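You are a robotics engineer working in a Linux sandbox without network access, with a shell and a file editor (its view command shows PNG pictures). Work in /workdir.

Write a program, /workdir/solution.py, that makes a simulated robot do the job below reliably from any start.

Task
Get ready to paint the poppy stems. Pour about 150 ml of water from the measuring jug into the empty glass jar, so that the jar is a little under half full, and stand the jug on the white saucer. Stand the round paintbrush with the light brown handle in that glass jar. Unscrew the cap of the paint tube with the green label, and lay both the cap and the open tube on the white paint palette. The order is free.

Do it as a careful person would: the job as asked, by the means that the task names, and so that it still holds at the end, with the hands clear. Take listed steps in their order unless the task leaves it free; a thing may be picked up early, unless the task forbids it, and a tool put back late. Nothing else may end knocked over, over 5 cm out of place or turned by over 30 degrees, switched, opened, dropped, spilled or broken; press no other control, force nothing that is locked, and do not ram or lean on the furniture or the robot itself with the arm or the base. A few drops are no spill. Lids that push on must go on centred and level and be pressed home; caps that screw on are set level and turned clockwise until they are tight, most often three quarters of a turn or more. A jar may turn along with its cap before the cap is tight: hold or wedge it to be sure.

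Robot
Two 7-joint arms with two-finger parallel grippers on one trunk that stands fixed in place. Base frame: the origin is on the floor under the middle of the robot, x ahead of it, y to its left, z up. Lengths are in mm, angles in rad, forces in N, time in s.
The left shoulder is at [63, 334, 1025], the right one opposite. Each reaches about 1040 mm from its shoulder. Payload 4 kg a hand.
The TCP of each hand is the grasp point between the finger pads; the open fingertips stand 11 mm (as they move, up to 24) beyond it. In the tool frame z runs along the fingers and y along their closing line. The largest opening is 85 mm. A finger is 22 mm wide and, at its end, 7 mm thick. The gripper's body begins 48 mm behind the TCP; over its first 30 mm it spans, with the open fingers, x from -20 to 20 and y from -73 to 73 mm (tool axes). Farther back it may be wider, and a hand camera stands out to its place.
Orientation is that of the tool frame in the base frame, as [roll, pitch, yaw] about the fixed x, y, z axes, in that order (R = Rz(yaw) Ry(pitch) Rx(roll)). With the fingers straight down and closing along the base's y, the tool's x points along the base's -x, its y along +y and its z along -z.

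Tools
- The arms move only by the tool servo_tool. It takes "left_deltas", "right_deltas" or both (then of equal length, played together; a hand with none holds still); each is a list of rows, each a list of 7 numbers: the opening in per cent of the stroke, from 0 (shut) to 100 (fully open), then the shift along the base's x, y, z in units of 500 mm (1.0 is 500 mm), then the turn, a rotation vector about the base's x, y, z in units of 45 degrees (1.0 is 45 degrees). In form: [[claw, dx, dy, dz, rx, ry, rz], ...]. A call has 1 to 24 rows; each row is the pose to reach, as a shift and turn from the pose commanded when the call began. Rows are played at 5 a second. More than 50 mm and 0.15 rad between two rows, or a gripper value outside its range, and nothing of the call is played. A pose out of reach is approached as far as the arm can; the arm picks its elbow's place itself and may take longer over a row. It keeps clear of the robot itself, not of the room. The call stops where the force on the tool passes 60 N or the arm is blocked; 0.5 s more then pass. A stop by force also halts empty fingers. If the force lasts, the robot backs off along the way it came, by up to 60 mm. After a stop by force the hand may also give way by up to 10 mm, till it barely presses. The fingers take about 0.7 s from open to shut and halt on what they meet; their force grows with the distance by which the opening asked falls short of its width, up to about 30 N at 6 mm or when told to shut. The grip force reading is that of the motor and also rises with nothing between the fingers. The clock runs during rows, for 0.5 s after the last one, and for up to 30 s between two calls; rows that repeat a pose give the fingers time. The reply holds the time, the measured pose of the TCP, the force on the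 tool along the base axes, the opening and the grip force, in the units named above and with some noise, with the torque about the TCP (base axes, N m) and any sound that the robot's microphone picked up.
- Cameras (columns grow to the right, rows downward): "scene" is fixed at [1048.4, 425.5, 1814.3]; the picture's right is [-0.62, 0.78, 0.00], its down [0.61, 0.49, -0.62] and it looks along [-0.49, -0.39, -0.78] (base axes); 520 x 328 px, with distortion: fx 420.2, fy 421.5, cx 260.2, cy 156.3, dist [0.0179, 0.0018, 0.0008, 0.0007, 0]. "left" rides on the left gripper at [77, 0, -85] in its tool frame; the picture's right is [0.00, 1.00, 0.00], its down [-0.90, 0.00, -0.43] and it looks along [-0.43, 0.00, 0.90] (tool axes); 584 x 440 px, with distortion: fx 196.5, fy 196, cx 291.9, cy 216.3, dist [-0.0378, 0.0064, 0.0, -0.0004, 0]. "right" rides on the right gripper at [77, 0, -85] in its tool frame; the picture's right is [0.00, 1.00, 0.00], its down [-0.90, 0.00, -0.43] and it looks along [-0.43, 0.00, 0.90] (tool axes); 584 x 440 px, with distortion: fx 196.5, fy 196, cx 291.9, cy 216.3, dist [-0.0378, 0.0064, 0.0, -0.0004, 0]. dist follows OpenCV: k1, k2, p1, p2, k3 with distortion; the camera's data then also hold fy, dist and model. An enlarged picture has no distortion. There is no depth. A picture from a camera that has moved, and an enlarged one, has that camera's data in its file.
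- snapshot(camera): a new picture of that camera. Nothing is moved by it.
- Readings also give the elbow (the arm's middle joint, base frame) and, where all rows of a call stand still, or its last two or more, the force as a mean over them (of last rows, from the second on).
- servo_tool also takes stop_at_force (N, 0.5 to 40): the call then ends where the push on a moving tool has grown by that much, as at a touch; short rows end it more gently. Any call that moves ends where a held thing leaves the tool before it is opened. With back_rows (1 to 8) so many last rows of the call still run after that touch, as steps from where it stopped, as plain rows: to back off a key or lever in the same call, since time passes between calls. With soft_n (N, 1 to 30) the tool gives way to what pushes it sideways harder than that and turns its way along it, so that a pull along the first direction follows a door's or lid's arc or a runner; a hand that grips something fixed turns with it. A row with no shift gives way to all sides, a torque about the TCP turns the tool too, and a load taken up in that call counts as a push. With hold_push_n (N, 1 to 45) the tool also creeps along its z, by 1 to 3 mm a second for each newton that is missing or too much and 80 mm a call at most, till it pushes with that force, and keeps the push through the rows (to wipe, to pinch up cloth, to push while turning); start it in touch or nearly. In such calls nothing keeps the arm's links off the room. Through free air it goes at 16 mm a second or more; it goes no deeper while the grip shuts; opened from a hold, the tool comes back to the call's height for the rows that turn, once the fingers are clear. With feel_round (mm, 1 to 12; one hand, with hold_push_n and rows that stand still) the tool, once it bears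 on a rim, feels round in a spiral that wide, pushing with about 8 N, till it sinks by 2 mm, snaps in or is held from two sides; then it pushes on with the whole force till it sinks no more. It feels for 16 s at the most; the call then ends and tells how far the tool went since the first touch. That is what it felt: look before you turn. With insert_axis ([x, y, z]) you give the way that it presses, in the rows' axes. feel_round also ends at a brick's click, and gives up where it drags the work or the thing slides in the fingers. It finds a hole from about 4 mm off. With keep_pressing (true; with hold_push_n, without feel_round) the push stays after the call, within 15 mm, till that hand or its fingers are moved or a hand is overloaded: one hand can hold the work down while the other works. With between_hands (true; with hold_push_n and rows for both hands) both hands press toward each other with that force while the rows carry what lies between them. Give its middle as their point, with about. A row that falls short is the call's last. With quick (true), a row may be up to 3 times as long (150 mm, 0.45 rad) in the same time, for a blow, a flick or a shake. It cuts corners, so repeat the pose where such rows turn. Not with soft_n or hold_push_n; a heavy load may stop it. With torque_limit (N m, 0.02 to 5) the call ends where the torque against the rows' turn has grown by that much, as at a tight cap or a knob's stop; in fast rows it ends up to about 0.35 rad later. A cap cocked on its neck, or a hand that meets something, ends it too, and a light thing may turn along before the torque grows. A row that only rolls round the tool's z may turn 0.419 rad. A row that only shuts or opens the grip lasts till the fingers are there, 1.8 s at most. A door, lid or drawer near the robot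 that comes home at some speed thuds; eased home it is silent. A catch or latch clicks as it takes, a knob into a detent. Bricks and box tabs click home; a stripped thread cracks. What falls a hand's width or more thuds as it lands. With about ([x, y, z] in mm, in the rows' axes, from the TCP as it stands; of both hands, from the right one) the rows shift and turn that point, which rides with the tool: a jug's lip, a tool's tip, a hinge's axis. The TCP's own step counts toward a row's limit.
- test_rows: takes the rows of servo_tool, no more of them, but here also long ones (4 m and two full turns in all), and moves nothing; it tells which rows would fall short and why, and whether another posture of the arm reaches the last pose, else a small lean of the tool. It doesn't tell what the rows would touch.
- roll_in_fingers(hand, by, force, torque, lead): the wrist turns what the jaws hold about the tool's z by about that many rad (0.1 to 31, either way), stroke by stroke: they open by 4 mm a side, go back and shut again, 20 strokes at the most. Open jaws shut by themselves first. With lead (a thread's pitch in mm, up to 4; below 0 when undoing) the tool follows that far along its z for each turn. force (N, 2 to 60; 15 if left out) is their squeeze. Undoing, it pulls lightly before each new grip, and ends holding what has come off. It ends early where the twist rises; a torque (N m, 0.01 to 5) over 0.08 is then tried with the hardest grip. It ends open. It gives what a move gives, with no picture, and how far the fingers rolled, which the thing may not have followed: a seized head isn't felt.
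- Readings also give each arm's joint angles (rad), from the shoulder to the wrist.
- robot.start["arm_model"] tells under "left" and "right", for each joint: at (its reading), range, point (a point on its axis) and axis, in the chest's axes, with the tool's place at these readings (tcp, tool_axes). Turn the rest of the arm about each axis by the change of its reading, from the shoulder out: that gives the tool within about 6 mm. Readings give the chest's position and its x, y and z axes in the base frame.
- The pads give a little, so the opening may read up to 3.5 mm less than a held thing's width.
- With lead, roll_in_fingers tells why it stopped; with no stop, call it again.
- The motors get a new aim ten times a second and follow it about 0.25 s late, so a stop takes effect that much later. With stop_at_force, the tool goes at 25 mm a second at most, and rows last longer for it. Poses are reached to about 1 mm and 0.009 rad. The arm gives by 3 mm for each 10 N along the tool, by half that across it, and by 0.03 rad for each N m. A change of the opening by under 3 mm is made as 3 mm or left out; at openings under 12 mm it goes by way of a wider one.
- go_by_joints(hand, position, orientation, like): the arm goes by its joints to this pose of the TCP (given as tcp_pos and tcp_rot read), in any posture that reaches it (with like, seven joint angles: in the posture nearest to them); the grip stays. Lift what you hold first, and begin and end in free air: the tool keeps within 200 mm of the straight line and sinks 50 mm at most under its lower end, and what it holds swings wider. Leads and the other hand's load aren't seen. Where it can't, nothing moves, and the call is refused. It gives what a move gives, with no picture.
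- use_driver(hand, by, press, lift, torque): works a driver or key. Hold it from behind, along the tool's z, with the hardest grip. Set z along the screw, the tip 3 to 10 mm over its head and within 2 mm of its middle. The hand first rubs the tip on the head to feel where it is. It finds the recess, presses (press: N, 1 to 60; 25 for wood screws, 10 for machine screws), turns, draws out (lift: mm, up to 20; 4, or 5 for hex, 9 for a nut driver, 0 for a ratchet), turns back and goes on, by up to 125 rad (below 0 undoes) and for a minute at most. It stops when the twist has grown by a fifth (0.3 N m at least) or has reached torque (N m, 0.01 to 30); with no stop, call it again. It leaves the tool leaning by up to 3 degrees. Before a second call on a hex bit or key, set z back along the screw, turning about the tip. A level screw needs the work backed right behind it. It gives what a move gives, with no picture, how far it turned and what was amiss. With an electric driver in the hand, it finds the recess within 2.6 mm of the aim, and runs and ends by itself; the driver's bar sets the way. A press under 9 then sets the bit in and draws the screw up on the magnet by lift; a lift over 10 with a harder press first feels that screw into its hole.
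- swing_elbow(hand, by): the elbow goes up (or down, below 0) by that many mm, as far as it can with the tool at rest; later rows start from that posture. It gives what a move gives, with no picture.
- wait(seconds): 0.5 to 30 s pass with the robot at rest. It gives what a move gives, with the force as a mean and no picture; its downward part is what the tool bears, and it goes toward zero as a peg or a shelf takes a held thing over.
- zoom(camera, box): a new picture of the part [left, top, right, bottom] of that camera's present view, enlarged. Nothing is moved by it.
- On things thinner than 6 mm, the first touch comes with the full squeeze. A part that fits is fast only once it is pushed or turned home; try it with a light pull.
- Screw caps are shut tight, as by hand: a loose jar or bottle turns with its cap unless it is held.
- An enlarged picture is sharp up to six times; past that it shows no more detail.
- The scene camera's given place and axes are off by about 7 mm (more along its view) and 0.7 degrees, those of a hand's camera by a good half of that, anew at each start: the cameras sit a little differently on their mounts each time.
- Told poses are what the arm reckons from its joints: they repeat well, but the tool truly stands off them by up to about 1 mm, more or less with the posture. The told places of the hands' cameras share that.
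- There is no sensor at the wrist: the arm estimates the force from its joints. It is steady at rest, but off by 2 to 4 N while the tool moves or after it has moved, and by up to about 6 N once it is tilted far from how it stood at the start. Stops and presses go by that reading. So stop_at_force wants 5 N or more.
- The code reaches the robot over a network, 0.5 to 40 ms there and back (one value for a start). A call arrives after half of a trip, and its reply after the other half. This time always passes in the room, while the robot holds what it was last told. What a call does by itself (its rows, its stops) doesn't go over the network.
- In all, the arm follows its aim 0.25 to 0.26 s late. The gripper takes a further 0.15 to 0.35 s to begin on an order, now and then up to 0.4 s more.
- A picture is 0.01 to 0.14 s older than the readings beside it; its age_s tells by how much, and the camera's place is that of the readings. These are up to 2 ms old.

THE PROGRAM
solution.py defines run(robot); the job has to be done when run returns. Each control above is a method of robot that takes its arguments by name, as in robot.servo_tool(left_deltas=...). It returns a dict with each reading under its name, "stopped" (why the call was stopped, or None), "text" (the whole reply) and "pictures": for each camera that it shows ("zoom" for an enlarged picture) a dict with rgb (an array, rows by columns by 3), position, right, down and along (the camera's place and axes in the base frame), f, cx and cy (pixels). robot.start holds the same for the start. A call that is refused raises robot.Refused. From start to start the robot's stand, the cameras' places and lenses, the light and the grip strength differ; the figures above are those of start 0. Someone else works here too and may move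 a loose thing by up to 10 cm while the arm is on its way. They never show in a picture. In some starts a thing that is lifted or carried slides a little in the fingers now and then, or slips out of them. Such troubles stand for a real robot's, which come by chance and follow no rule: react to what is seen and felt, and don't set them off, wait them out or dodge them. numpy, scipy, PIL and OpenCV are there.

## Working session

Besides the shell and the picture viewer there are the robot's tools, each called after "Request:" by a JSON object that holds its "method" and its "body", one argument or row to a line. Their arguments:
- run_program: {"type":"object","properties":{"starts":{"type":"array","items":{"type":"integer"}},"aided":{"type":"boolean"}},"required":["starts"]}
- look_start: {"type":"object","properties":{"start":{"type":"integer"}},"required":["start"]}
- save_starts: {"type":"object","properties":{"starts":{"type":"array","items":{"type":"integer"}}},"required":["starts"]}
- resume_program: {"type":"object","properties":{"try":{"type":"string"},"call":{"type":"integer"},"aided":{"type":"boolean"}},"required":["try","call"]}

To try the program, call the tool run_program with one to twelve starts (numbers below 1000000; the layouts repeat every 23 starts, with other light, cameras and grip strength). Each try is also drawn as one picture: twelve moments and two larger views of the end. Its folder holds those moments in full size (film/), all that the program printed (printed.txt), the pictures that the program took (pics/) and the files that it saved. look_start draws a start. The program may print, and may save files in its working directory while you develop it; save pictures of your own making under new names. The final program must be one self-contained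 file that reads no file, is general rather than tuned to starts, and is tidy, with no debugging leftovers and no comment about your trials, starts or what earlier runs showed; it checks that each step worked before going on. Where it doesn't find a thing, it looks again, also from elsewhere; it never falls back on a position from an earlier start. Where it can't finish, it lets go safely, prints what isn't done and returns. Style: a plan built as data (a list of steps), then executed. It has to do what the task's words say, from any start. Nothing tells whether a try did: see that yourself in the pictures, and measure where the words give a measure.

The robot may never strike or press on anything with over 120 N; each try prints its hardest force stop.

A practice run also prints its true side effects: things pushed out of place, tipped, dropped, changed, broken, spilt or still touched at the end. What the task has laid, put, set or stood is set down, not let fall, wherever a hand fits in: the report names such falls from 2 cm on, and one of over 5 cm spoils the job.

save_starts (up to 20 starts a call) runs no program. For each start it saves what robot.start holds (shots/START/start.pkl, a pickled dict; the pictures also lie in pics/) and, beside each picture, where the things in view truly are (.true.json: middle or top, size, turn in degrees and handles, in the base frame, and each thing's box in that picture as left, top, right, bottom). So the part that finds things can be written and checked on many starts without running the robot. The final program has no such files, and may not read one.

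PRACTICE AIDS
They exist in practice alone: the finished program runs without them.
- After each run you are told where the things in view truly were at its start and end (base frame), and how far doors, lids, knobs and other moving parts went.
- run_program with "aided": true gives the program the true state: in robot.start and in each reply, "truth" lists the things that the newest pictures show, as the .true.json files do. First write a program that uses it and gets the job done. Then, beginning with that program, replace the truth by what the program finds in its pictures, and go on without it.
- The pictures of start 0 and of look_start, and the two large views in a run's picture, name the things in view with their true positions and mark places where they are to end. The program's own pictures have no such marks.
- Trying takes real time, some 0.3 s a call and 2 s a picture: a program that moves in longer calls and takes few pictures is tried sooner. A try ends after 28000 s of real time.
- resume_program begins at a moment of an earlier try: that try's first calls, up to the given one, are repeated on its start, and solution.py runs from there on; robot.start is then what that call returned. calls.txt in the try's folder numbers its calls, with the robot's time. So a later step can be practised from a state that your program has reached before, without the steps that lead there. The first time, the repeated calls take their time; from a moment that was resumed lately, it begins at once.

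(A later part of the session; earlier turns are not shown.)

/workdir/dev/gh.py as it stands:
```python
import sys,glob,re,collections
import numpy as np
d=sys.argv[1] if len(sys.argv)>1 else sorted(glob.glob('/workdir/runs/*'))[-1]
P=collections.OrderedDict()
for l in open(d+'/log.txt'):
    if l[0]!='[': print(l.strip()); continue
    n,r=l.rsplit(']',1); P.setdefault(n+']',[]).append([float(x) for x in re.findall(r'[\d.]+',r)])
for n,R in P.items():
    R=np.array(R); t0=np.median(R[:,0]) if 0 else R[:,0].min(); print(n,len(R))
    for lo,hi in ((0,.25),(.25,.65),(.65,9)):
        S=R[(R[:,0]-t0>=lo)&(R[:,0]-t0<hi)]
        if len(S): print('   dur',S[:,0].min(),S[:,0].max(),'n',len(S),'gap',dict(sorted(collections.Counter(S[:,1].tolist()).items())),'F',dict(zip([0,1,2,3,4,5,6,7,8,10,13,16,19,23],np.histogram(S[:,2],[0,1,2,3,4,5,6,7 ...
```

Request:
{"method": "resume_program", "body": {
  "try": "063_start511111",
  "call": 98,
  "aided": true
}}

```text
start 511111: the program ran to its end; ended at 855 s after 522 calls; force stops 0; side effects: tube green broken; picture: runs/076_start511111/film.png
truly, at the start (base frame, mm): measuring jug middle [530.0, -295.0, 822.0], turned -90.0 degrees; glass jar middle [590.0, -160.0, 802.0], turned -90.0 degrees; saucer middle [730.0, -410.0, 760.0], turned -90.0 degrees; round paintbrush middle [528.0, -26.0, 769.0], turned 168.0 degrees; sap green paint tube middle [461.0, -143.0, 757.0], turned 1.0 degrees; paint palette middle [467.0, 366.0, 765.0], turned -84.0 degrees; poppy page middle [539.0, 69.0, 765.0], turned to -0.0 degrees (shut 0.0, open 160.0); sketchbook middle [533.0, 80.0, 761.0], turned -61.0 degrees; tube cap middle [460.0, -104.0, 759.0], turned 1.0 degrees
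truly, at the end (base frame, mm): measuring jug middle [722.0, -399.0, 834.0], turned 131.0 degrees; glass jar middle [590.0, -160.0, 802.0], turned -90.0 degrees; saucer middle [731.0, -410.0, 760.0], turned -91.0 degrees; round paintbrush middle [528.0, -26.0, 769.0], turned 168.0 degrees; sap green paint tube middle [461.0, -171.0, 757.0], turned 20.0 degrees; paint palette middle [467.0, 366.0, 765.0], turned -84.0 degrees; tube cap middle [448.0, -135.0, 759.0], turned 20.0 degrees; poppy page middle [539.0, 69.0, 765.0], turned to -0.0 degrees (shut 0.0, open 160.0); poppy study card middle [700.0, -230.0, 750.0], turned -86.0 degrees; sketchbook middle [533.0, 80.0, 761.0], turned -61.0 degrees; palette lid middle [466.0, 362.0, 754.0], turned -84.0 degrees; blank watercolour card middle [830.0, -240.0, 750.0], turned -93.0 degrees; deep yellow paint tube middle [757.0, 77.0, 755.0], turned -75.0 degrees; lemon yellow paint tube middle [752.0, 94.0, 757.0], turned -80.0 degrees; pencil sketch middle [514.0, 641.0, 750.0], its own corners [[397.0, 780.0, 751.0], [422.0, 484.0, 750.0], [631.0, 502.0, 750.0], [606.0, 798.0, 750.0]], 100% lying open; bamboo slats middle [871.0, -100.0, 757.0], turned to 115.5 degrees (shut 115.0, open 0.0)
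truly, parts that move: poppy page turns from 0 (shut) to 160 (open) degrees: -0 at the start, -0 to -0 on the way, -0 at the end; bamboo slats turns from 115 (shut) to 0 (open) degrees: 115.5 at the start, 115.5 to 115.5 on the way, 115.5 at the end
```

```bash
cd /workdir && cp dev/final_v2.py solution.py; cat runs/076_start511111/log.txt
```

```text
[18.5, 18.5, 20, 20] 1.8s 20.1/1.0 4.0 1.5 26.1 0.0 0.5 -143.0
[18.5, 18.5, 20, 20] 1.3s 20.1/2.1 -2.8 1.5 26.1 0.1 0.7 -142.0
[18.5, 18.5, 20, 20] 1.3s 20.1/3.5 3.7 1.5 26.4 0.0 0.5 -143.0
[18.5, 18.5, 20, 20] 1.3s 19.5/3.2 -3.0 1.5 26.4 0.1 1.2 -144.0
[18.5, 18.5, 20, 20] 1.4s 19.5/4.4 4.0 1.5 26.1 0.1 -0.4 -145.0
[18.5, 18.5, 20, 20] 1.3s 19.5/4.0 -3.9 1.5 26.1 0.1 -0.4 -145.0
[18.5, 18.5, 20, 20] 1.9s 20.1/0.7 3.4 1.5 26.1 0.0 -0.5 -146.0
[18.5, 18.5, 20, 20] 1.3s 20.1/2.4 -2.3 1.5 25.7 0.1 -0.3 -147.0
[18.5, 18.5, 20, 20] 1.3s 20.1/4.3 3.0 1.5 26.4 0.1 -0.5 -148.0
[18.5, 18.5, 20, 20] 1.8s 20.1/0.0 -2.4 1.5 26.4 0.1 -0.6 -146.0
[18.5, 18.5, 20, 20] 1.3s 20.1/3.1 3.9 1.4 26.1 0.1 -0.8 -148.0
[18.5, 18.5, 20, 20] 1.8s 20.5/0.2 -3.9 1.5 25.7 0.0 0.9 -147.0
[18.5, 18.5, 20, 20] 1.3s 20.1/3.8 3.0 1.5 26.4 0.1 3.4 -148.0
[18.5, 18.5, 20, 20] 1.3s 20.1/4.2 -3.5 1.5 26.4 0.1 -0.5 -148.0
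[18.5, 18.5, 20, 20] 1.3s 20.1/4.1 2.7 1.5 26.4 0.1 0.8 -148.0
[18.5, 18.5, 20, 20] 1.3s 20.1/4.3 3.9 1.6 26.4 0.1 -0.8 -147.0
[18.5, 18.5, 20, 20] 1.3s 20.1/0.5 -3.5 1.5 26.4 0.0 0.5 -147.0
[18.5, 18.5, 20, 20] 1.3s 20.1/2.1 3.1 1.6 26.1 0.0 -0.5 -149.0
[18.5, 18.5, 20, 20] 1.3s 20.1/4.0 2.8 1.5 26.4 0.1 0.1 -148.0
[18.5, 18.5, 20, 20] 1.3s 19.5/3.6 -2.9 1.6 26.4 0.0 -0.9 -149.0
[18.5, 18.5, 20, 20] 1.3s 19.5/4.4 3.8 1.5 26.1 0.0 0.4 -149.0
[18.5, 18.5, 20, 20] 1.3s 20.1/0.0 -3.6 1.3 26.1 0.0 1.2 -149.0
[18.5, 18.5, 20, 20] 1.3s 20.1/2.6 3.8 1.5 26.1 0.0 -0.2 -149.0
[18.5, 18.5, 20, 20] 1.3s 20.1/3.1 2.2 1.4 25.7 0.0 0.9 -148.0
[18.5, 18.5, 20, 20] 1.3s 19.5/3.1 -2.5 1.3 26.4 0.1 0.9 -148.0
[18.5, 18.5, 20, 20] 1.3s 20.1/4.2 3.4 1.3 26.4 0.1 0.4 -148.0
[18.5, 18.5, 20, 20] 1.3s 20.1/4.3 -2.2 1.5 26.4 0.1 -1.6 -148.0
[18.5, 18.5, 20, 20] 1.4s 20.1/4.6 3.0 1.5 26.4 0.1 -0.2 -147.0
[18.5, 18.5, 20, 20] 1.3s 19.5/3.3 -3.1 1.3 26.4 0.1 1.6 -146.0
[18.5, 18.5, 20, 20] 1.3s 20.1/6.3 2.5 1.5 26.1 0.0 -0.7 -147.0
[18.5, 18.5, 20, 20] 1.8s 20.5/0.0 3.0 1.5 26.4 0.1 0.5 -146.0
[18.5, 18.5, 20, 20] 1.3s 19.5/2.9 -3.0 1.5 26.4 0.1 -0.3 -147.0
[18.5, 18.5, 20, 20] 1.3s 20.1/5.4 3.9 1.5 26.1 0.1 1.8 -148.0
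[18.5, 18.5, 20, 20] 1.8s 20.1/0.0 -2.3 1.3 26.4 0.0 0.7 -148.0
[18.5, 18.5, 20, 20] 1.9s 20.5/0.0 3.5 1.5 26.1 0.1 -0.8 -150.0
[18.5, 18.5, 20, 20] 1.3s 19.5/2.4 -3.5 1.6 26.4 0.1 0.3 -150.0
[18.5, 18.5, 20, 20] 1.3s 19.5/5.0 2.6 1.5 26.1 0.1 0.6 -152.0
[18.5, 18.5, 20, 20] 1.3s 19.1/2.8 -3.6 1.3 26.1 0.0 0.8 -152.0
[18.5, 18.5, 20, 20] 1.3s 20.1/2.7 2.0 1.5 26.1 0.1 1.4 -154.0
[18.5, 18.5, 20, 20] 1.3s 19.5/3.4 -3.8 1.4 26.4 0.1 0.3 -154.0
[18.5, 18.5, 20, 20] 1.3s 20.1/4.6 3.7 1.3 26.4 0.1 0.7 -155.0
[18.5, 18.5, 20, 20] 1.8s 20.1/0.0 3.2 1.4 26.4 0.1 0.7 -154.0
[18.5, 18.5, 20, 20] 1.7s 19.5/1.3 -3.0 1.3 26.1 0.0 0.5 -155.0
[18.5, 18.5, 20, 20] 1.3s 20.1/0.0 3.9 1.5 26.4 0.0 0.7 -157.0
[18.5, 18.5, 20, 20] 1.3s 19.5/4.0 -3.3 1.5 26.1 0.0 1.4 -156.0
[18.5, 18.5, 20, 20] 1.8s 20.1/0.0 3.6 1.3 26.1 0.0 0.9 -157.0
[18.5, 18.5, 20, 20] 1.7s 19.5/1.7 -2.5 1.5 26.1 0.1 0.0 -158.0
[18.5, 18.5, 20, 20] 1.3s 19.5/3.4 -3.1 1.5 26.4 0.1 0.5 -159.0
[18.5, 18.5, 20, 20] 1.7s 19.5/4.0 3.4 1.5 26.1 0.0 -0.1 -160.0
[18.5, 18.5, 20, 20] 1.3s 19.5/4.3 -3.5 1.3 26.1 0.0 0.8 -160.0
[18.5, 18.5, 20, 20] 1.3s 20.1/1.5 3.5 1.6 26.1 0.0 0.9 -161.0
[18.5, 18.5, 20, 20] 1.3s 19.5/2.4 -2.1 1.5 26.4 0.0 -0.4 -160.0
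[18.5, 18.5, 20, 20] 1.8s 19.5/0.0 2.7 1.5 26.1 0.0 0.9 -161.0
[18.5, 18.5, 20, 20] 1.3s 19.5/1.7 -3.3 1.3 26.1 0.0 0.3 -163.0
[18.5, 18.5, 20, 20] 1.4s 20.1/4.0 2.6 1.7 26.4 0.0 0.1 -163.0
[18.5, 18.5, 20, 20] 1.7s 19.5/3.2 -3.0 1.4 26.4 0.1 -0.5 -163.0
[18.5, 18.5, 20, 20] 1.3s 20.1/0.1 3.3 1.5 26.1 0.1 -0.7 -164.0
[18.5, 18.5, 20, 20] 1.7s 19.5/1.2 -3.3 1.3 26.1 0.0 0.3 -164.0
[18.5, 18.5, 20, 20] 1.7s 19.5/3.1 2.0 1.5 26.1 0.2 0.7 -165.0
[18.5, 18.5, 20, 20] 1.3s 19.5/1.2 -3.0 1.3 26.1 0.1 0.3 -166.0
[18.5, 18.5, 20, 20] 1.8s 19.5/3.4 -3.9 1.5 26.4 0.0 0.1 -167.0
[18.5, 18.5, 20, 20] 1.3s 19.5/1.1 2.6 1.5 26.1 0.1 0.2 -169.0
[18.5, 18.5, 20, 20] 1.3s 20.1/4.2 2.1 1.5 26.4 0.0 1.6 -170.0
[18.5, 18.5, 20, 20] 1.7s 19.5/3.3 -2.2 1.5 26.4 0.0 0.7 -170.0
[18.5, 18.5, 20, 20] 2.2s 20.1/0.1 3.8 1.5 26.1 0.1 -0.4 -172.0
# long 65 [18.5, 18.5, 20, 20] 2.2 20.1 0.1 0 [459.0, -172.0, 757.0]
# test 65 17.2 0.1
CRUSHED 65 [459.0, -172.0, 757.0]
```

```bash
cd /workdir && for d in runs/05[6-9]* runs/06[0-24-9]* runs/07[0-4]*; do echo "== $d  $(wc -l < $d/log.txt 2>/dev/null) lines; $(grep -h -E '^(SEED|PROTO|WIDE|ASKS|MODE)' $d/solution.py | head -2 | cut -c1-220)"; grep -E 'CRUSH|# long' $d/log.txt 2>/dev/null | head -5 | cut -c1-150; done
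```

```text
== runs/056_start79135   lines; 
== runs/057_start79135   lines; 
== runs/058_start79135   lines; 
== runs/059_start79135   lines; 
== runs/060_start79135  19 lines; PROTO=[([[17,20,20,20]],40),([[17,17,20,20]],30),([[16.5,20,20,20]],30),([[17,17,20.5,20.5]],30),([[17,17,17],[20.5,20.5]],20),([[17,17,17],[21,21]],20),([[18.5,18.5,20,20]],300)]
== runs/061_start79135  430 lines; PROTO=[([[17,17,20,20]],30),([[17,17,20.5,20.5]],30),([[17,17,21,21]],30),([[17,17,17],[20.5,20.5]],20),([[17,17,17],[21,21]],20),([[18.5,18.5,20,20]],300)]
== runs/062_start79135  8 lines; 
== runs/064_start511111  24 lines; 
== runs/065_start511111  79 lines; 
== runs/066_start511111  9 lines; PROTO=[]
== runs/067_start511111  43 lines; 
== runs/068_start511111  801 lines; 
== runs/069_start511111  340 lines; SEED=1; ERR=np.array([2,1.5,0.7,3]); ROUNDS=400; PROTO=[[18.5,18.5,20,20]]
CRUSHED
== runs/070_start79135  117 lines; SEED=1; ERR=np.array([0.5,0.5,0.3,0]); ROUNDS=400; PROTO=[[18.5,18.5,20,20]]
== runs/071_start511111  121 lines; PROTO=[(a,l,6) for a in (23,22,21,20) for l in (1,0,-1,-2,-3)]+[(17,1,1)]
== runs/072_start511111  68 lines; SEED=1; WIDE=1; ERR=np.array([1.5,1.0]); ROUNDS=150; PROTO=[[18.5,18.5,20,20]]
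# long 24 [18.5, 18.5, 20, 20] 2.4 19.5 0.1 73.9 [480.0, -139.0, 757.0]
# long 40 [18.5, 18.5, 20, 20] 2.0 21.1 0.1 74.9 [488.0, -137.0, 757.0]
CRUSHED 58 [499.0, -135.0, 757.0]
== runs/073_start511111  200 lines; SEED=2; WIDE=0; ERR=np.array([1.5,1.0]); ROUNDS=200; PROTO=[[18.5,18.5,20,20]]
== runs/074_start511111  16 lines; SEED=3; WIDE=0; OFF=(2,4); ERR=np.array([0,1.0]); ROUNDS=120; PROTO=[[18.5,18.5,20,20]]
CRUSHED 14 [459.0, -143.0, 757.0]bash: runs/056_start79135/log.txt: No such file or directory
bash: runs/057_start79135/log.txt: No such file or directory
bash: runs/058_start79135/log.txt: No such file or directory
bash: runs/059_start79135/log.txt: No such file or directory
```

```bash
cd /workdir && for f in x_one x_first x_probe x_probe2 x_jar; do echo "=== $f"; cat dev/$f.py; done | cut -c1-200
```

```text
=== x_one


def run(robot):
    link = Link(robot); out = open('log.txt', 'w')
    h = Hand.__new__(Hand); h.link, h.side = link, 'right'; h.opening = h.gap
    grasp = pose(-4 * Z) @ h.pose
    print('start', h.gap, h.squeeze, file=out)
    def go(rises, asks):
        h.opening = 0
        try: h.servo([pose(z * Z) @ grasp for z in rises], dips=[-a for a in asks])
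        except Failed as e: print('#', e, file=out)
    for k, asks in enumerate(SEQ):
        if k: go([4] * 3, [26] * 3)
        t0 = link.readings['t']
        go([3, 2, 1, 0], asks)
        print(asks, f"{link.readings['t'] - t0:.1f}s {h.gap}/{h.squeeze}", file=out, flush=True)
        if link.readings['t'] - t0 > 2.1 and h.squeeze < 0.5:
            go([4] * 3, [26] * 3); go([0] * 3, [26] * 3); go([0] * 3, [17] * 3)
            if h.gap < 18.5: print('CRUSHED', h.gap, h.squeeze, file=out, flush=True); return
=== x_first


def run(robot):
    link = Link(robot); out = open('log.txt', 'w'); rng = np.random.default_rng(SEED)
    h = Hand.__new__(Hand); h.link, h.side = link, 'right'; h.opening = h.gap
    def go(rises, asks):
        h.opening = 0
        try: h.servo([pose(z * Z) @ grasp for z in rises], dips=[-a for a in asks])
        except Failed as e: print('#', e, file=out)
    def truth():
        t = [t for t in link.call('zoom', camera='right', box=[200, 200, 380, 336])['truth'] if t['name'] == 'sap green paint tube'][0]
        return pose([*t['centre'][:2], 0]) @ turn([0, 0, t['yaw']]), t
    T, t = truth(); rel = inverse(T) @ h.pose; k = zeros = 0
    for _ in range(ROUNDS):
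      for name in PROTO:
        if k % 5 == 0: T, t = truth()
        k += 1
        e = rng.uniform(-1, 1, 4) * ERR
        grasp = pose(e[:3]) @ T @ rel
        go([4, 4, 2, 0], [32] * 4)
        go([4] * 3, [26] * 3); t0 = link.readings['t']
        go(np.r_[3, 2, 1, np.zeros(9)][:len(name)], name)
        dt = link.readings['t'] - t0
        print(name, f"{dt:.1f}s {h.gap}/{h.squeeze}", file=out, flush=True)
        if dt > 0.2 * len(name) + 1.15 or h.squeeze > 9: print('# long', k, name, round(dt, 1), h.gap, h.squeeze, e.round(1), t['centre'], file=out, flush=True)
        zeros = zeros + 1 if h.squeeze < 0.6 else 0
        if zeros >= 7:
            print('STOP', k, t['centre'], file=out, flush=True); return
=== x_probe
def show(tag, link):
    o = link.readings
    z = link.robot.zoom(camera='right', box=[180, 120, 400, 286])
    T = [t for t in z.get('truth') or [] if 'sap' in t['name'] or 'blob' in t['name'] or t['name'] == 'tube cap' and t['centre'][2] > 800]
    print(tag, 't', o.get('t'), 'R', o['right_finger_gap'], o['right_finger_force'], 'L', o['left_finger_gap'], o['left_finger_force'], o.get('stopped'), o.get('fingers rolled'),
          [(t['name'][:9], t['centre'], t['yaw'], t['tilt']) for t in T])
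    return {t['name'][:4]: np.array(t['centre']) for t in T}
def run(robot):
    link = Link(robot)
    def hand(side):
        h = Hand.__new__(Hand); h.link, h.side = link, side; h.opening = h.gap; return h
    left, right = hand('left'), hand('right')
    c = show('start', link)['tube']
    loc = carry(inverse(left.pose), c); print(loc)
    left.move(left.pose @ pose((loc[0], loc[1], loc[2] - 18.5)), speed=20)
    link.call('roll_in_fingers', hand='left', by=-14, force=12, lead=-1.5); show('off', link)
=== x_probe2
def run(robot):
    link = Link(robot)
    def hand(side):
        h = Hand.__new__(Hand); h.link, h.side = link, side; h.opening = h.gap; return h
    right = hand('right')
    print('tcp', place(right.pose), right.gap)
    _s = Hand.servo
    def servo(self, *a, **k):
        r = _s(self, *a, **k); o = link.readings
        print('  t', o['t'], 'ask', self.opening, k.get('dips'), 'gap', self.gap, 'sq', self.squeeze, o['right_tcp_pos'], o['right_force'], o.get('stopped'))
        return r
    Hand.servo = servo
    try: right.pinch(TUBE_WIDTH, *GENTLE)
    except Failed as e: print(e)
=== x_jar


def run(robot):
    link = Link(robot); out = open('log.txt', 'w')
    h = Hand.__new__(Hand); h.link, h.side = link, 'right'; h.opening = 85
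    def go(rises, asks, side=0):
        h.opening = 0
        try: h.servo([pose(z * Z + side * grasp[:3, 1]) @ grasp for z in rises], dips=[-min(85, a) for a in asks])
        except Failed as e: print('#', e, file=out)
    if h.pose[2, 3] > 900:
        grasp = hand_down((590, -160, 835), yaw(h.pose))
        h.grip(85); h.move(pose(100 * Z) @ grasp); h.move(grasp, speed=30, touch=8)
        h.grip(0); print('shut', h.gap, h.squeeze, file=out); h.grip(85)
    grasp = h.pose
    for name, n in PROTO:
        for k in range(n):
            go([4] * 3, [W + 6] * 3); t0 = link.readings['t']
            go(np.linspace(3, 0, len(name)), W - 20 + np.array(name))
            print(name, f"{link.readings['t'] - t0:.1f}s {h.gap - W + 20:.1f}/{h.squeeze}", file=out, flush=True)
```

```bash
cd /workdir && for d in 062_start79135 064_start511111 066_start511111 074_start511111; do echo "== $d"; tail -n 45 runs/$d/solution.py | grep -E '^[A-Z_]+ ?=' | cut -c1-250; cat runs/$d/log.txt | cut -c1-120; done; echo == 065; head -30 runs/065_start511111/log.txt; tail -5 runs/065_start511111/log.txt; echo == 067; cat runs/067_start511111/log.txt | cut -c1-100
```

```text
== 062_start79135
{'by': -0.1, 'force': 5, 'lead': -0.5} 4.8 15.2 0.1 [[-0.1, 0.0, 0.2], [0.1, -1.9, 5.3]] None t: 269.9 | left_tcp_pos: [
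  after hold 15.2 0.2
{'by': -0.1, 'force': 5, 'lead': -1.5} 5.1 15.6 0.1 [[0.2, -0.7, -0.1], [-0.3, -2.0, 5.8]] None t: 277.5 | left_tcp_pos:
  after hold 15.6 0.0
{'by': 0.1, 'force': 5} 5.1 15.2 0.1 [[-0.7, 0.7, 0.0], [-0.0, 1.8, -5.7]] None t: 285.1 | left_tcp_pos: [440.8, 435.1, 
  after hold 15.2 0.3
{'by': -0.2, 'force': 4, 'lead': -1.5} 5.4 15.2 0.0 [[0.8, -0.2, 0.3], [0.2, -3.8, 10.9]] None t: 293.0 | left_tcp_pos: 
  after hold 15.2 0.1
== 064_start511111
t: 242.3
left_tcp_pos: [443.4, 433.8, 1100.1]
left_tcp_rot: [3.14, 0.0, 2.089]
left_force: [-1.0, -0.4, -0.1]
left_torque: [0.07, -0.07, 0.09]
left_finger_gap: 85.1
left_finger_force: 0.0
left_joint angles: [-0.185, 0.197, 0.106, 1.463, -0.021, 1.48, -1.799]
left_elbow: [141.0, 351.0, 1437.0]
right_tcp_pos: [463.2, -133.7, 777.2]
right_tcp_rot: [-3.138, -0.345, 1.587]
right_force: [0.0, 0.9, 1.2]
right_torque: [-0.26, -0.18, 0.04]
right_finger_gap: 20.1
right_finger_force: 0.0
right_joint angles: [0.066, 0.716, -0.218, 1.957, -0.463, 0.454, 1.775]
right_elbow: [334.9, -316.9, 1343.0]
right joints allow a turn about the tool's z of: [5.585, -2.793]
chest position: [0.0, 0.1, 1024.8]
chest axes: [[1.0, 0.0, 0.0], [0.0, 1.0, 0.0], [0.0, 0.0, 1.0]]
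['stopped', 'text', 't', 'left_tcp_pos', 'left_tcp_rot', 'left_force', 'left_torque', 'left_finger_gap', 'left_finger_fo
26 243.9 26.1 0.0
26 245.0 26.1 0.1
17 246.5 16.8 0.0
== 066_start511111
PROTO=[]
shut 9.9 42.2
[18.0] 1.7s 18.5/0.0
[17.0] 1.7s 17.5/0.1
[16.0] 1.8s 15.5/1.2
[15.0] 1.3s 14.9/0.8
[14.0] 1.3s 13.5/0.1
[13.0] 1.3s 12.9/0.3
[12.0] 1.4s 11.9/0.1
[11.0] 1.3s 10.9/0.1
== 074_start511111
[18.5, 18.5, 20, 20] 1.8s 20.1/1.6 3.6
[18.5, 18.5, 20, 20] 1.3s 20.1/3.2 -2.9
[18.5, 18.5, 20, 20] 1.3s 19.5/3.3 3.5
[18.5, 18.5, 20, 20] 1.7s 19.5/4.8 -3.0
[18.5, 18.5, 20, 20] 1.8s 20.1/4.0 3.5
[18.5, 18.5, 20, 20] 1.3s 19.5/4.6 -3.3
[18.5, 18.5, 20, 20] 1.8s 20.1/0.1 -2.0
[18.5, 18.5, 20, 20] 1.3s 20.1/3.0 2.6
[18.5, 18.5, 20, 20] 1.3s 19.5/3.1 -2.9
[18.5, 18.5, 20, 20] 1.9s 20.1/0.1 3.4
[18.5, 18.5, 20, 20] 1.8s 19.5/0.1 -3.3
[18.5, 18.5, 20, 20] 1.7s 18.5/0.0 3.3
[18.5, 18.5, 20, 20] 1.3s 18.5/0.0 -3.4
[18.5, 18.5, 20, 20] 1.3s 18.5/0.1 3.3
# test 14 16.8 0.1
CRUSHED 14 [459.0, -143.0, 757.0]
== 065
start 26.1 0.0
[18.5, 18.5, 21.5, 21.5] 1.3s 20.1/3.5
[18.5, 18.5, 21.5, 21.5] 1.9s 22.8/0.1
[18.5, 18.5, 21, 21] 1.3s 19.5/3.3
[18.5, 18.5, 21, 21] 1.3s 19.5/4.0
[18.5, 18.5, 21, 21] 1.9s 22.1/0.0
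[18.5, 18.5, 21, 21] 1.8s 22.1/0.0
[18.5, 18.5, 21, 21] 1.8s 22.1/0.0
[18.5, 18.5, 21, 21] 1.8s 20.5/0.0
[18.5, 18.5, 20.5, 20.5] 1.3s 19.5/3.2
[18.5, 18.5, 20.5, 20.5] 1.3s 19.5/4.1
[18.5, 18.5, 20.5, 20.5] 1.3s 19.1/2.8
[18.5, 18.5, 20.5, 20.5] 1.3s 19.5/1.8
[18.5, 18.5, 20.5, 20.5] 1.3s 19.1/3.5
[18.5, 18.5, 20.5, 20.5] 1.3s 19.1/0.3
[18.5, 18.5, 20.5, 20.5] 1.8s 20.5/0.0
[18.5, 18.5, 20.5, 20.5] 1.3s 18.8/1.2
[18.5, 18.5, 20.5, 20.5] 1.3s 18.8/0.6
[18.5, 18.5, 20.5, 20.5] 1.3s 18.8/0.1
[18.5, 18.5, 20, 20] 1.3s 18.8/0.0
[18.5, 18.5, 20, 20] 1.3s 18.8/0.2
[18.5, 18.5, 20, 20] 1.3s 18.8/0.0
[18.5, 18.5, 20, 20] 1.4s 18.8/0.1
[18.5, 18.5, 20, 20] 1.3s 19.1/0.1
[18.5, 18.5, 20, 20] 1.3s 19.1/0.0
[18.5, 18.5, 20, 20] 1.3s 19.5/0.0
[18.5, 18.5, 20, 20] 1.8s 20.1/0.0
[18.5, 18.5, 20, 20] 1.3s 18.5/0.7
[18.5, 18.5, 20, 20] 1.3s 18.5/0.2
[18.5, 18.5, 19.5, 19.5] 1.3s 18.5/0.4
[18.5, 18.5, 18.5, 18.5] 1.3s 18.8/0.1
[18.5, 18.5, 18.5, 18.5] 1.3s 18.8/0.0
[18.5, 18.5, 18.5, 18.5] 1.3s 18.8/0.1
[18.5, 18.5, 18.5, 18.5] 1.4s 18.8/0.1
[18.5, 18.5, 18.5, 18.5] 1.3s 18.8/0.0
== 067
shut 75.2 42.5
[22, 22, 22, 22] 1.3s 21.9/0.0
[22, 22, 22, 22] 1.3s 21.9/0.0
[22, 22, 22, 22] 1.4s 21.9/0.0
[21.5, 21.5, 21.5, 21.5] 1.3s 21.9/0.1
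[21.5, 21.5, 21.5, 21.5] 1.5s 21.9/0.1
[21.5, 21.5, 21.5, 21.5] 1.3s 21.9/0.0
[21, 21, 21, 21] 1.3s 20.9/0.1
[21, 21, 21, 21] 1.3s 20.9/0.0
[21, 21, 21, 21] 1.3s 20.9/0.1
[20.5, 20.5, 20.5, 20.5] 1.3s 20.9/0.1
[20.5, 20.5, 20.5, 20.5] 1.4s 20.9/0.0
[20.5, 20.5, 20.5, 20.5] 1.3s 20.9/0.0
[20, 20, 20, 20] 1.3s 19.9/0.0
[20, 20, 20, 20] 1.3s 19.9/0.1
[20, 20, 20, 20] 1.3s 19.9/0.1
[19.5, 19.5, 19.5, 19.5] 1.3s 19.9/0.1
[19.5, 19.5, 19.5, 19.5] 1.3s 19.9/0.0
[19.5, 19.5, 19.5, 19.5] 1.4s 19.9/0.0
[19, 19, 19, 19] 1.3s 19.6/1.7
[19, 19, 19, 19] 1.3s 19.6/0.1
[19, 19, 19, 19] 1.3s 19.6/0.1
[18.5, 18.5, 18.5, 18.5] 1.3s 19.2/2.9
[18.5, 18.5, 18.5, 18.5] 1.3s 19.2/3.9
[18.5, 18.5, 18.5, 18.5] 1.3s 19.2/4.3
[18, 18, 18, 18] 2.0s 19.2/20.7
[18, 18, 18, 18] 1.3s 19.2/5.0
[18, 18, 18, 18] 1.3s 19.2/4.3
[17.5, 17.5, 17.5, 17.5] 1.3s 19.2/16.8
[17.5, 17.5, 17.5, 17.5] 1.3s 19.2/17.2
[17.5, 17.5, 17.5, 17.5] 1.3s 19.2/17.5
[17, 17, 17, 17] 1.3s 19.2/17.8
[17, 17, 17, 17] 1.3s 19.2/17.0
[17, 17, 17, 17] 1.3s 19.2/17.0
[16.5, 16.5, 16.5, 16.5] 1.3s 19.2/16.6
[16.5, 16.5, 16.5, 16.5] 1.3s 19.2/16.9
[16.5, 16.5, 16.5, 16.5] 1.4s 19.2/17.3
[16, 16, 16, 16] 1.3s 19.2/21.5
[16, 16, 16, 16] 1.3s 19.2/21.9
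[16, 16, 16, 16] 1.3s 19.2/21.4
[15, 15, 15, 15] 1.8s 19.2/25.4
[15, 15, 15, 15] 1.8s 19.2/25.4
[15, 15, 15, 15] 1.8s 19.2/25.3
```

```bash
cd /workdir && for d in 061_start79135 065_start511111 068_start511111 069_start511111 073_start511111; do echo "== $d"; python3 dev/gh.py runs/$d 2>&1 | cut -c1-330 | head -30; done; tail -12 runs/069_start511111/log.txt;  sed -n 20,28p runs/072_start511111/log.txt; tail -12 runs/072_start511111/log.txt
```

```text
== 061_start79135
[[17, 17, 20, 20]] 30
   dur 1.3 1.5 n 28 gap {19.6: 20, 20.0: 8} F {0: 0, 1: 0, 2: 0, 3: 0, 4: 0, 5: 0, 6: 0, 7: 10, 8: 18, 10: 0, 13: 0, 16: 0, 19: 0, 23: 0}
   dur 1.7 1.8 n 2 gap {19.6: 1, 20.0: 1} F [[1.7, 19.6, 8.3], [1.8, 20.0, 0.4]]
[[17, 17, 20.5, 20.5]] 30
   dur 1.3 1.4 n 25 gap {19.6: 7, 20.0: 16, 20.4: 1, 20.8: 1} F {0: 2, 1: 0, 2: 0, 3: 0, 4: 0, 5: 0, 6: 1, 7: 7, 8: 15, 10: 0, 13: 0, 16: 0, 19: 0, 23: 0}
   dur 1.8 1.9 n 5 gap {20.0: 1, 20.4: 1, 20.8: 3} F [[1.9, 20.8, 0.2], [1.8, 20.4, 0.1], [1.9, 20.8, 0.1], [1.8, 20.8, 0.2], [1.8, 20.0, 8.3]]
[[17, 17, 21, 21]] 30
   dur 1.3 1.5 n 5 gap {19.6: 4, 20.8: 1} F [[1.3, 20.8, 0.1], [1.4, 19.6, 8.2], [1.5, 19.6, 7.9], [1.4, 19.6, 8.4], [1.5, 19.6, 8.0]]
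   dur 1.8 1.9 n 20 gap {19.6: 1, 20.8: 2, 21.2: 1, 22.0: 13, 22.4: 3} F {0: 19, 1: 0, 2: 0, 3: 0, 4: 0, 5: 0, 6: 0, 7: 0, 8: 1, 10: 0, 13: 0, 16: 0, 19: 0, 23: 0}
   dur 2.0 2.2 n 5 gap {22.0: 4, 22.4: 1} F [[2.0, 22.0, 0.2], [2.0, 22.0, 0.1], [2.2, 22.0, 0.2], [2.0, 22.4, 0.0], [2.0, 22.0, 0.1]]
[[17, 17, 17], [20.5, 20.5]] 20
   dur 1.1 1.2 n 19 gap {19.6: 11, 20.0: 8} F {0: 0, 1: 0, 2: 0, 3: 0, 4: 0, 5: 0, 6: 0, 7: 10, 8: 9, 10: 0, 13: 0, 16: 0, 19: 0, 23: 0}
   dur 1.6 1.6 n 1 gap {20.0: 1} F [[1.6, 20.0, 8.7, 0.9, 20.0, 8.2]]
[[17, 17, 17], [21, 21]] 20
   dur 1.1 1.1 n 19 gap {19.6: 7, 20.0: 12} F {0: 0, 1: 0, 2: 0, 3: 0, 4: 0, 5: 0, 6: 0, 7: 10, 8: 9, 10: 0, 13: 0, 16: 0, 19: 0, 23: 0}
   dur 1.6 1.6 n 1 gap {20.0: 1} F [[1.6, 20.0, 8.1, 0.9, 20.0, 9.3]]
[[18.5, 18.5, 20, 20]] 300
   dur 1.3 1.5 n 256 gap {20.0: 117, 20.4: 129, 20.8: 10} F {0: 8, 1: 8, 2: 7, 3: 48, 4: 107, 5: 42, 6: 27, 7: 9, 8: 0, 10: 0, 13: 0, 16: 0, 19: 0, 23: 0}
   dur 1.8 1.9 n 44 gap {20.0: 4, 20.4: 31, 20.8: 9} F {0: 18, 1: 8, 2: 17, 3: 0, 4: 1, 5: 0, 6: 0, 7: 0, 8: 0, 10: 0, 13: 0, 16: 0, 19: 0, 23: 0}
== 065_start511111
start 26.1 0.0
[18.5, 18.5, 21.5, 21.5] 2
   dur 1.3 1.3 n 1 gap {20.1: 1} F [[1.3, 20.1, 3.5]]
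   dur 1.9 1.9 n 1 gap {22.8: 1} F [[1.9, 22.8, 0.1]]
[18.5, 18.5, 21, 21] 6
   dur 1.3 1.3 n 2 gap {19.5: 2} F [[1.3, 19.5, 3.3], [1.3, 19.5, 4.0]]
   dur 1.8 1.9 n 4 gap {20.5: 1, 22.1: 3} F [[1.9, 22.1, 0.0], [1.8, 22.1, 0.0], [1.8, 22.1, 0.0], [1.8, 20.5, 0.0]]
[18.5, 18.5, 20.5, 20.5] 10
   dur 1.3 1.3 n 9 gap {18.8: 3, 19.1: 3, 19.5: 3} F {0: 3, 1: 2, 2: 1, 3: 2, 4: 1, 5: 0, 6: 0, 7: 0, 8: 0, 10: 0, 13: 0, 16: 0, 19: 0, 23: 0}
   dur 1.8 1.8 n 1 gap {20.5: 1} F [[1.8, 20.5, 0.0]]
[18.5, 18.5, 20, 20] 10
   dur 1.3 1.4 n 9 gap {18.5: 2, 18.8: 4, 19.1: 2, 19.5: 1} F {0: 9, 1: 0, 2: 0, 3: 0, 4: 0, 5: 0, 6: 0, 7: 0, 8: 0, 10: 0, 13: 0, 16: 0, 19: 0, 23: 0}
   dur 1.8 1.8 n 1 gap {20.1: 1} F [[1.8, 20.1, 0.0]]
[18.5, 18.5, 19.5, 19.5] 20
   dur 1.3 1.4 n 17 gap {18.5: 6, 18.8: 10, 20.1: 1} F {0: 17, 1: 0, 2: 0, 3: 0, 4: 0, 5: 0, 6: 0, 7: 0, 8: 0, 10: 0, 13: 0, 16: 0, 19: 0, 23: 0}
   dur 1.8 1.8 n 3 gap {19.1: 3} F [[1.8, 19.1, 0.0], [1.8, 19.1, 0.1], [1.8, 19.1, 0.0]]
[18.5, 18.5, 19, 19] 20
   dur 1.3 1.4 n 20 gap {18.8: 20} F {0: 20, 1: 0, 2: 0, 3: 0, 4: 0, 5: 0, 6: 0, 7: 0, 8: 0, 10: 0, 13: 0, 16: 0, 19: 0, 23: 0}
[18.5, 18.5, 18.5, 18.5] 10
   dur 1.3 1.4 n 10 gap {18.8: 10} F {0: 10, 1: 0, 2: 0, 3: 0, 4: 0, 5: 0, 6: 0, 7: 0, 8: 0, 10: 0, 13: 0, 16: 0, 19: 0, 23: 0}
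== 068_start511111
shut 75.2 42.5
[20.5] 100
   dur 0.9 1.1 n 2 gap {20.7: 2} F [[1.1, 20.7, 0.0], [0.9, 20.7, 0.1]]
   dur 1.2 1.3 n 98 gap {20.4: 10, 20.7: 57, 21.4: 31} F {0: 98, 1: 0, 2: 0, 3: 0, 4: 0, 5: 0, 6: 0, 7: 0, 8: 0, 10: 0, 13: 0, 16: 0, 19: 0, 23: 0}
[20.5, 20.5] 100
   dur 0.9 1.1 n 46 gap {21.4: 46} F {0: 46, 1: 0, 2: 0, 3: 0, 4: 0, 5: 0, 6: 0, 7: 0, 8: 0, 10: 0, 13: 0, 16: 0, 19: 0, 23: 0}
   dur 1.4 1.5 n 54 gap {21.4: 54} F {0: 54, 1: 0, 2: 0, 3: 0, 4: 0, 5: 0, 6: 0, 7: 0, 8: 0, 10: 0, 13: 0, 16: 0, 19: 0, 23: 0}
[18.5, 18.5, 20, 20] 300
   dur 1.3 1.4 n 252 gap {18.7: 101, 19.0: 119, 19.7: 6, 20.0: 19, 20.4: 2, 20.7: 5} F {0: 234, 1: 6, 2: 2, 3: 8, 4: 2, 5: 0, 6: 0, 7: 0, 8: 0, 10: 0, 13: 0, 16: 0, 19: 0, 23: 0}
   dur 1.8 1.9 n 48 gap {19.7: 1, 20.0: 30, 20.4: 4, 20.7: 13} F {0: 48, 1: 0, 2: 0, 3: 0, 4: 0, 5: 0, 6: 0, 7: 0, 8: 0, 10: 0, 13: 0, 16: 0, 19: 0, 23: 0}
[18.5, 18.5, 20, 20, 20, 20, 20] 300
   dur 1.9 2.1 n 296 gap {18.7: 102, 19.0: 123, 20.0: 43, 20.4: 15, 20.7: 13} F {0: 287, 1: 5, 2: 4, 3: 0, 4: 0, 5: 0, 6: 0, 7: 0, 8: 0, 10: 0, 13: 0, 16: 0, 19: 0, 23: 0}
   dur 2.3 2.3 n 3 gap {18.7: 2, 19.0: 1} F [[2.3, 18.7, 0.1], [2.3, 19.0, 0.0], [2.3, 18.7, 0.0]]
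   dur 2.9 2.9 n 1 gap {20.0: 1} F [[2.9, 20.0, 0.0]]
== 069_start511111
# [461.0, -143.0, 757.0] 1.0 [ 460.85162632 -134.49967756  777.4       ] [ 463.4 -133.8  777.4]
# test 47 [25.0, 17.0, 77.0] [459.0, -191.0, 757.0] 18.8 9.7
# test 88 [25.0, 17.0, 77.0] [459.0, -205.0, 757.0] 18.8 5.0
# test 94 [25.0, 17.0, 77.0] [460.0, -216.0, 757.0] 18.8 5.3
# test 117 [25.0, 17.0, 77.0] [460.0, -228.0, 757.0] 19.1 6.3
# test 135 [25.0, 17.0, 77.0] [464.0, -237.0, 757.0] 18.8 9.3
# test 142 [25.0, 17.0, 77.0] [458.0, -243.0, 757.0] 18.8 5.3
# test 154 [25.0, 17.0, 77.0] [462.0, -250.0, 757.0] 18.5 16.1
# test 159 [25.0, 17.0, 77.0] [461.0, -252.0, 757.0] 18.2 3.1
# test 163 [25.0, 17.0, 77.0] [460.0, -254.0, 757.0] 18.2 3.8
# test 167 [25.0, 17.0, 77.0] [460.0, -258.0, 757.0] 18.2 3.7
# test 171 [25.0, 17.0, 77.0] [462.0, -259.0, 757.0] 18.2 4.3
# test 175 [25.0, 17.0, 77.0] [462.0, -262.0, 757.0] 18.2 4.7
# test 180 [25.0, 17.0, 77.0] [460.0, -267.0, 757.0] 18.2 3.7
# test 184 [25.0, 17.0, 77.0] [462.0, -269.0, 757.0] 18.2 1.6
# test 188 [25.0, 17.0, 77.0] [461.0, -271.0, 757.0] 18.2 3.9
# test 192 [25.0, 17.0, 77.0] [459.0, -271.0, 757.0] 18.2 4.3
# test 196 [25.0, 17.0, 77.0] [461.0, -271.0, 757.0] 18.2 1.9
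# test 200 [25.0, 17.0, 77.0] [461.0, -271.0, 757.0] 18.2 3.8
# test 204 [25.0, 17.0, 77.0] [461.0, -271.0, 757.0] 18.2 3.9
# test 208 [25.0, 17.0, 77.0] [457.0, -271.0, 757.0] 18.2 4.3
# test 212 [25.0, 17.0, 77.0] [457.0, -270.0, 757.0] 18.2 3.3
# test 216 [25.0, 17.0, 77.0] [455.0, -272.0, 757.0] 18.2 3.7
# test 220 [25.0, 17.0, 77.0] [458.0, -272.0, 757.0] 18.2 2.1
# test 224 [25.0, 17.0, 77.0] [461.0, -272.0, 757.0] 18.2 3.1
# test 228 [25.0, 17.0, 77.0] [459.0, -272.0, 757.0] 18.2 1.4
# test 232 [25.0, 17.0, 77.0] [458.0, -273.0, 757.0] 18.2 2.6
# test 236 [25.0, 17.0, 77.0] [461.0, -276.0, 757.0] 18.2 1.9
# test 240 [25.0, 17.0, 77.0] [460.0, -276.0, 757.0] 18.2 3.3
# test 244 [25.0, 17.0, 77.0] [461.0, -278.0, 757.0] 18.2 3.5
== 073_start511111
[18.5, 18.5, 20, 20] 200
   dur 1.3 1.5 n 145 gap {18.8: 1, 19.1: 73, 19.5: 43, 20.1: 26, 20.5: 2} F {0: 19, 1: 18, 2: 26, 3: 47, 4: 30, 5: 4, 6: 0, 7: 0, 8: 1, 10: 0, 13: 0, 16: 0, 19: 0, 23: 0}
   dur 1.6 1.9 n 55 gap {19.1: 21, 19.5: 17, 20.1: 15, 20.5: 2} F {0: 25, 1: 11, 2: 5, 3: 5, 4: 8, 5: 1, 6: 0, 7: 0, 8: 0, 10: 0, 13: 0, 16: 0, 19: 0, 23: 0}
# test 288 [25.0, 17.0, 77.0] [459.0, -283.0, 757.0] 18.2 1.8
[18.5, 18.5, 20, 20] 1.3s 18.8/0.0
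[18.5, 18.5, 20, 20] 1.4s 18.8/0.0
[18.5, 18.5, 20, 20] 1.3s 20.5/0.1
[18.5, 18.5, 20, 20] 1.3s 20.5/0.1
# test 292 [25.0, 17.0, 77.0] [460.0, -285.0, 757.0] 15.5 35.5
[18.5, 18.5, 20, 20] 1.3s 18.8/0.1
[18.5, 18.5, 20, 20] 1.3s 18.8/0.0
[18.5, 18.5, 20, 20] 1.3s 18.8/0.0
[18.5, 18.5, 20, 20] 1.3s 18.8/0.1
# test 296 [25.0, 17.0, 77.0] [460.0, -284.0, 757.0] 16.8 0.1
CRUSHED
[18.5, 18.5, 20, 20] 1.3s 20.1/3.9
[18.5, 18.5, 20, 20] 1.8s 19.5/4.9
[18.5, 18.5, 20, 20] 1.3s 20.1/1.0
[18.5, 18.5, 20, 20] 1.3s 19.5/4.8
[18.5, 18.5, 20, 20] 2.4s 19.5/0.1
# long 24 [18.5, 18.5, 20, 20] 2.4 19.5 0.1 73.9 [480.0, -139.0, 757.0]
[18.5, 18.5, 20, 20] 1.5s 18.8/0.0
[18.5, 18.5, 20, 20] 1.3s 18.5/0.1
[18.5, 18.5, 20, 20] 1.8s 20.5/0.1
[18.5, 18.5, 20, 20] 1.3s 18.5/0.0
[18.5, 18.5, 20, 20] 1.7s 18.5/0.0
[18.5, 18.5, 20, 20] 1.3s 18.8/0.1
[18.5, 18.5, 20, 20] 1.4s 20.1/0.0
# test 53 20.1 0.0
[18.5, 18.5, 20, 20] 1.3s 18.8/0.1
[18.5, 18.5, 20, 20] 1.7s 18.8/0.1
[18.5, 18.5, 20, 20] 1.4s 18.8/0.0
[18.5, 18.5, 20, 20] 1.3s 18.8/0.0
[18.5, 18.5, 20, 20] 1.8s 20.5/0.0
# test 58 17.2 0.1
CRUSHED 58 [499.0, -135.0, 757.0]
```

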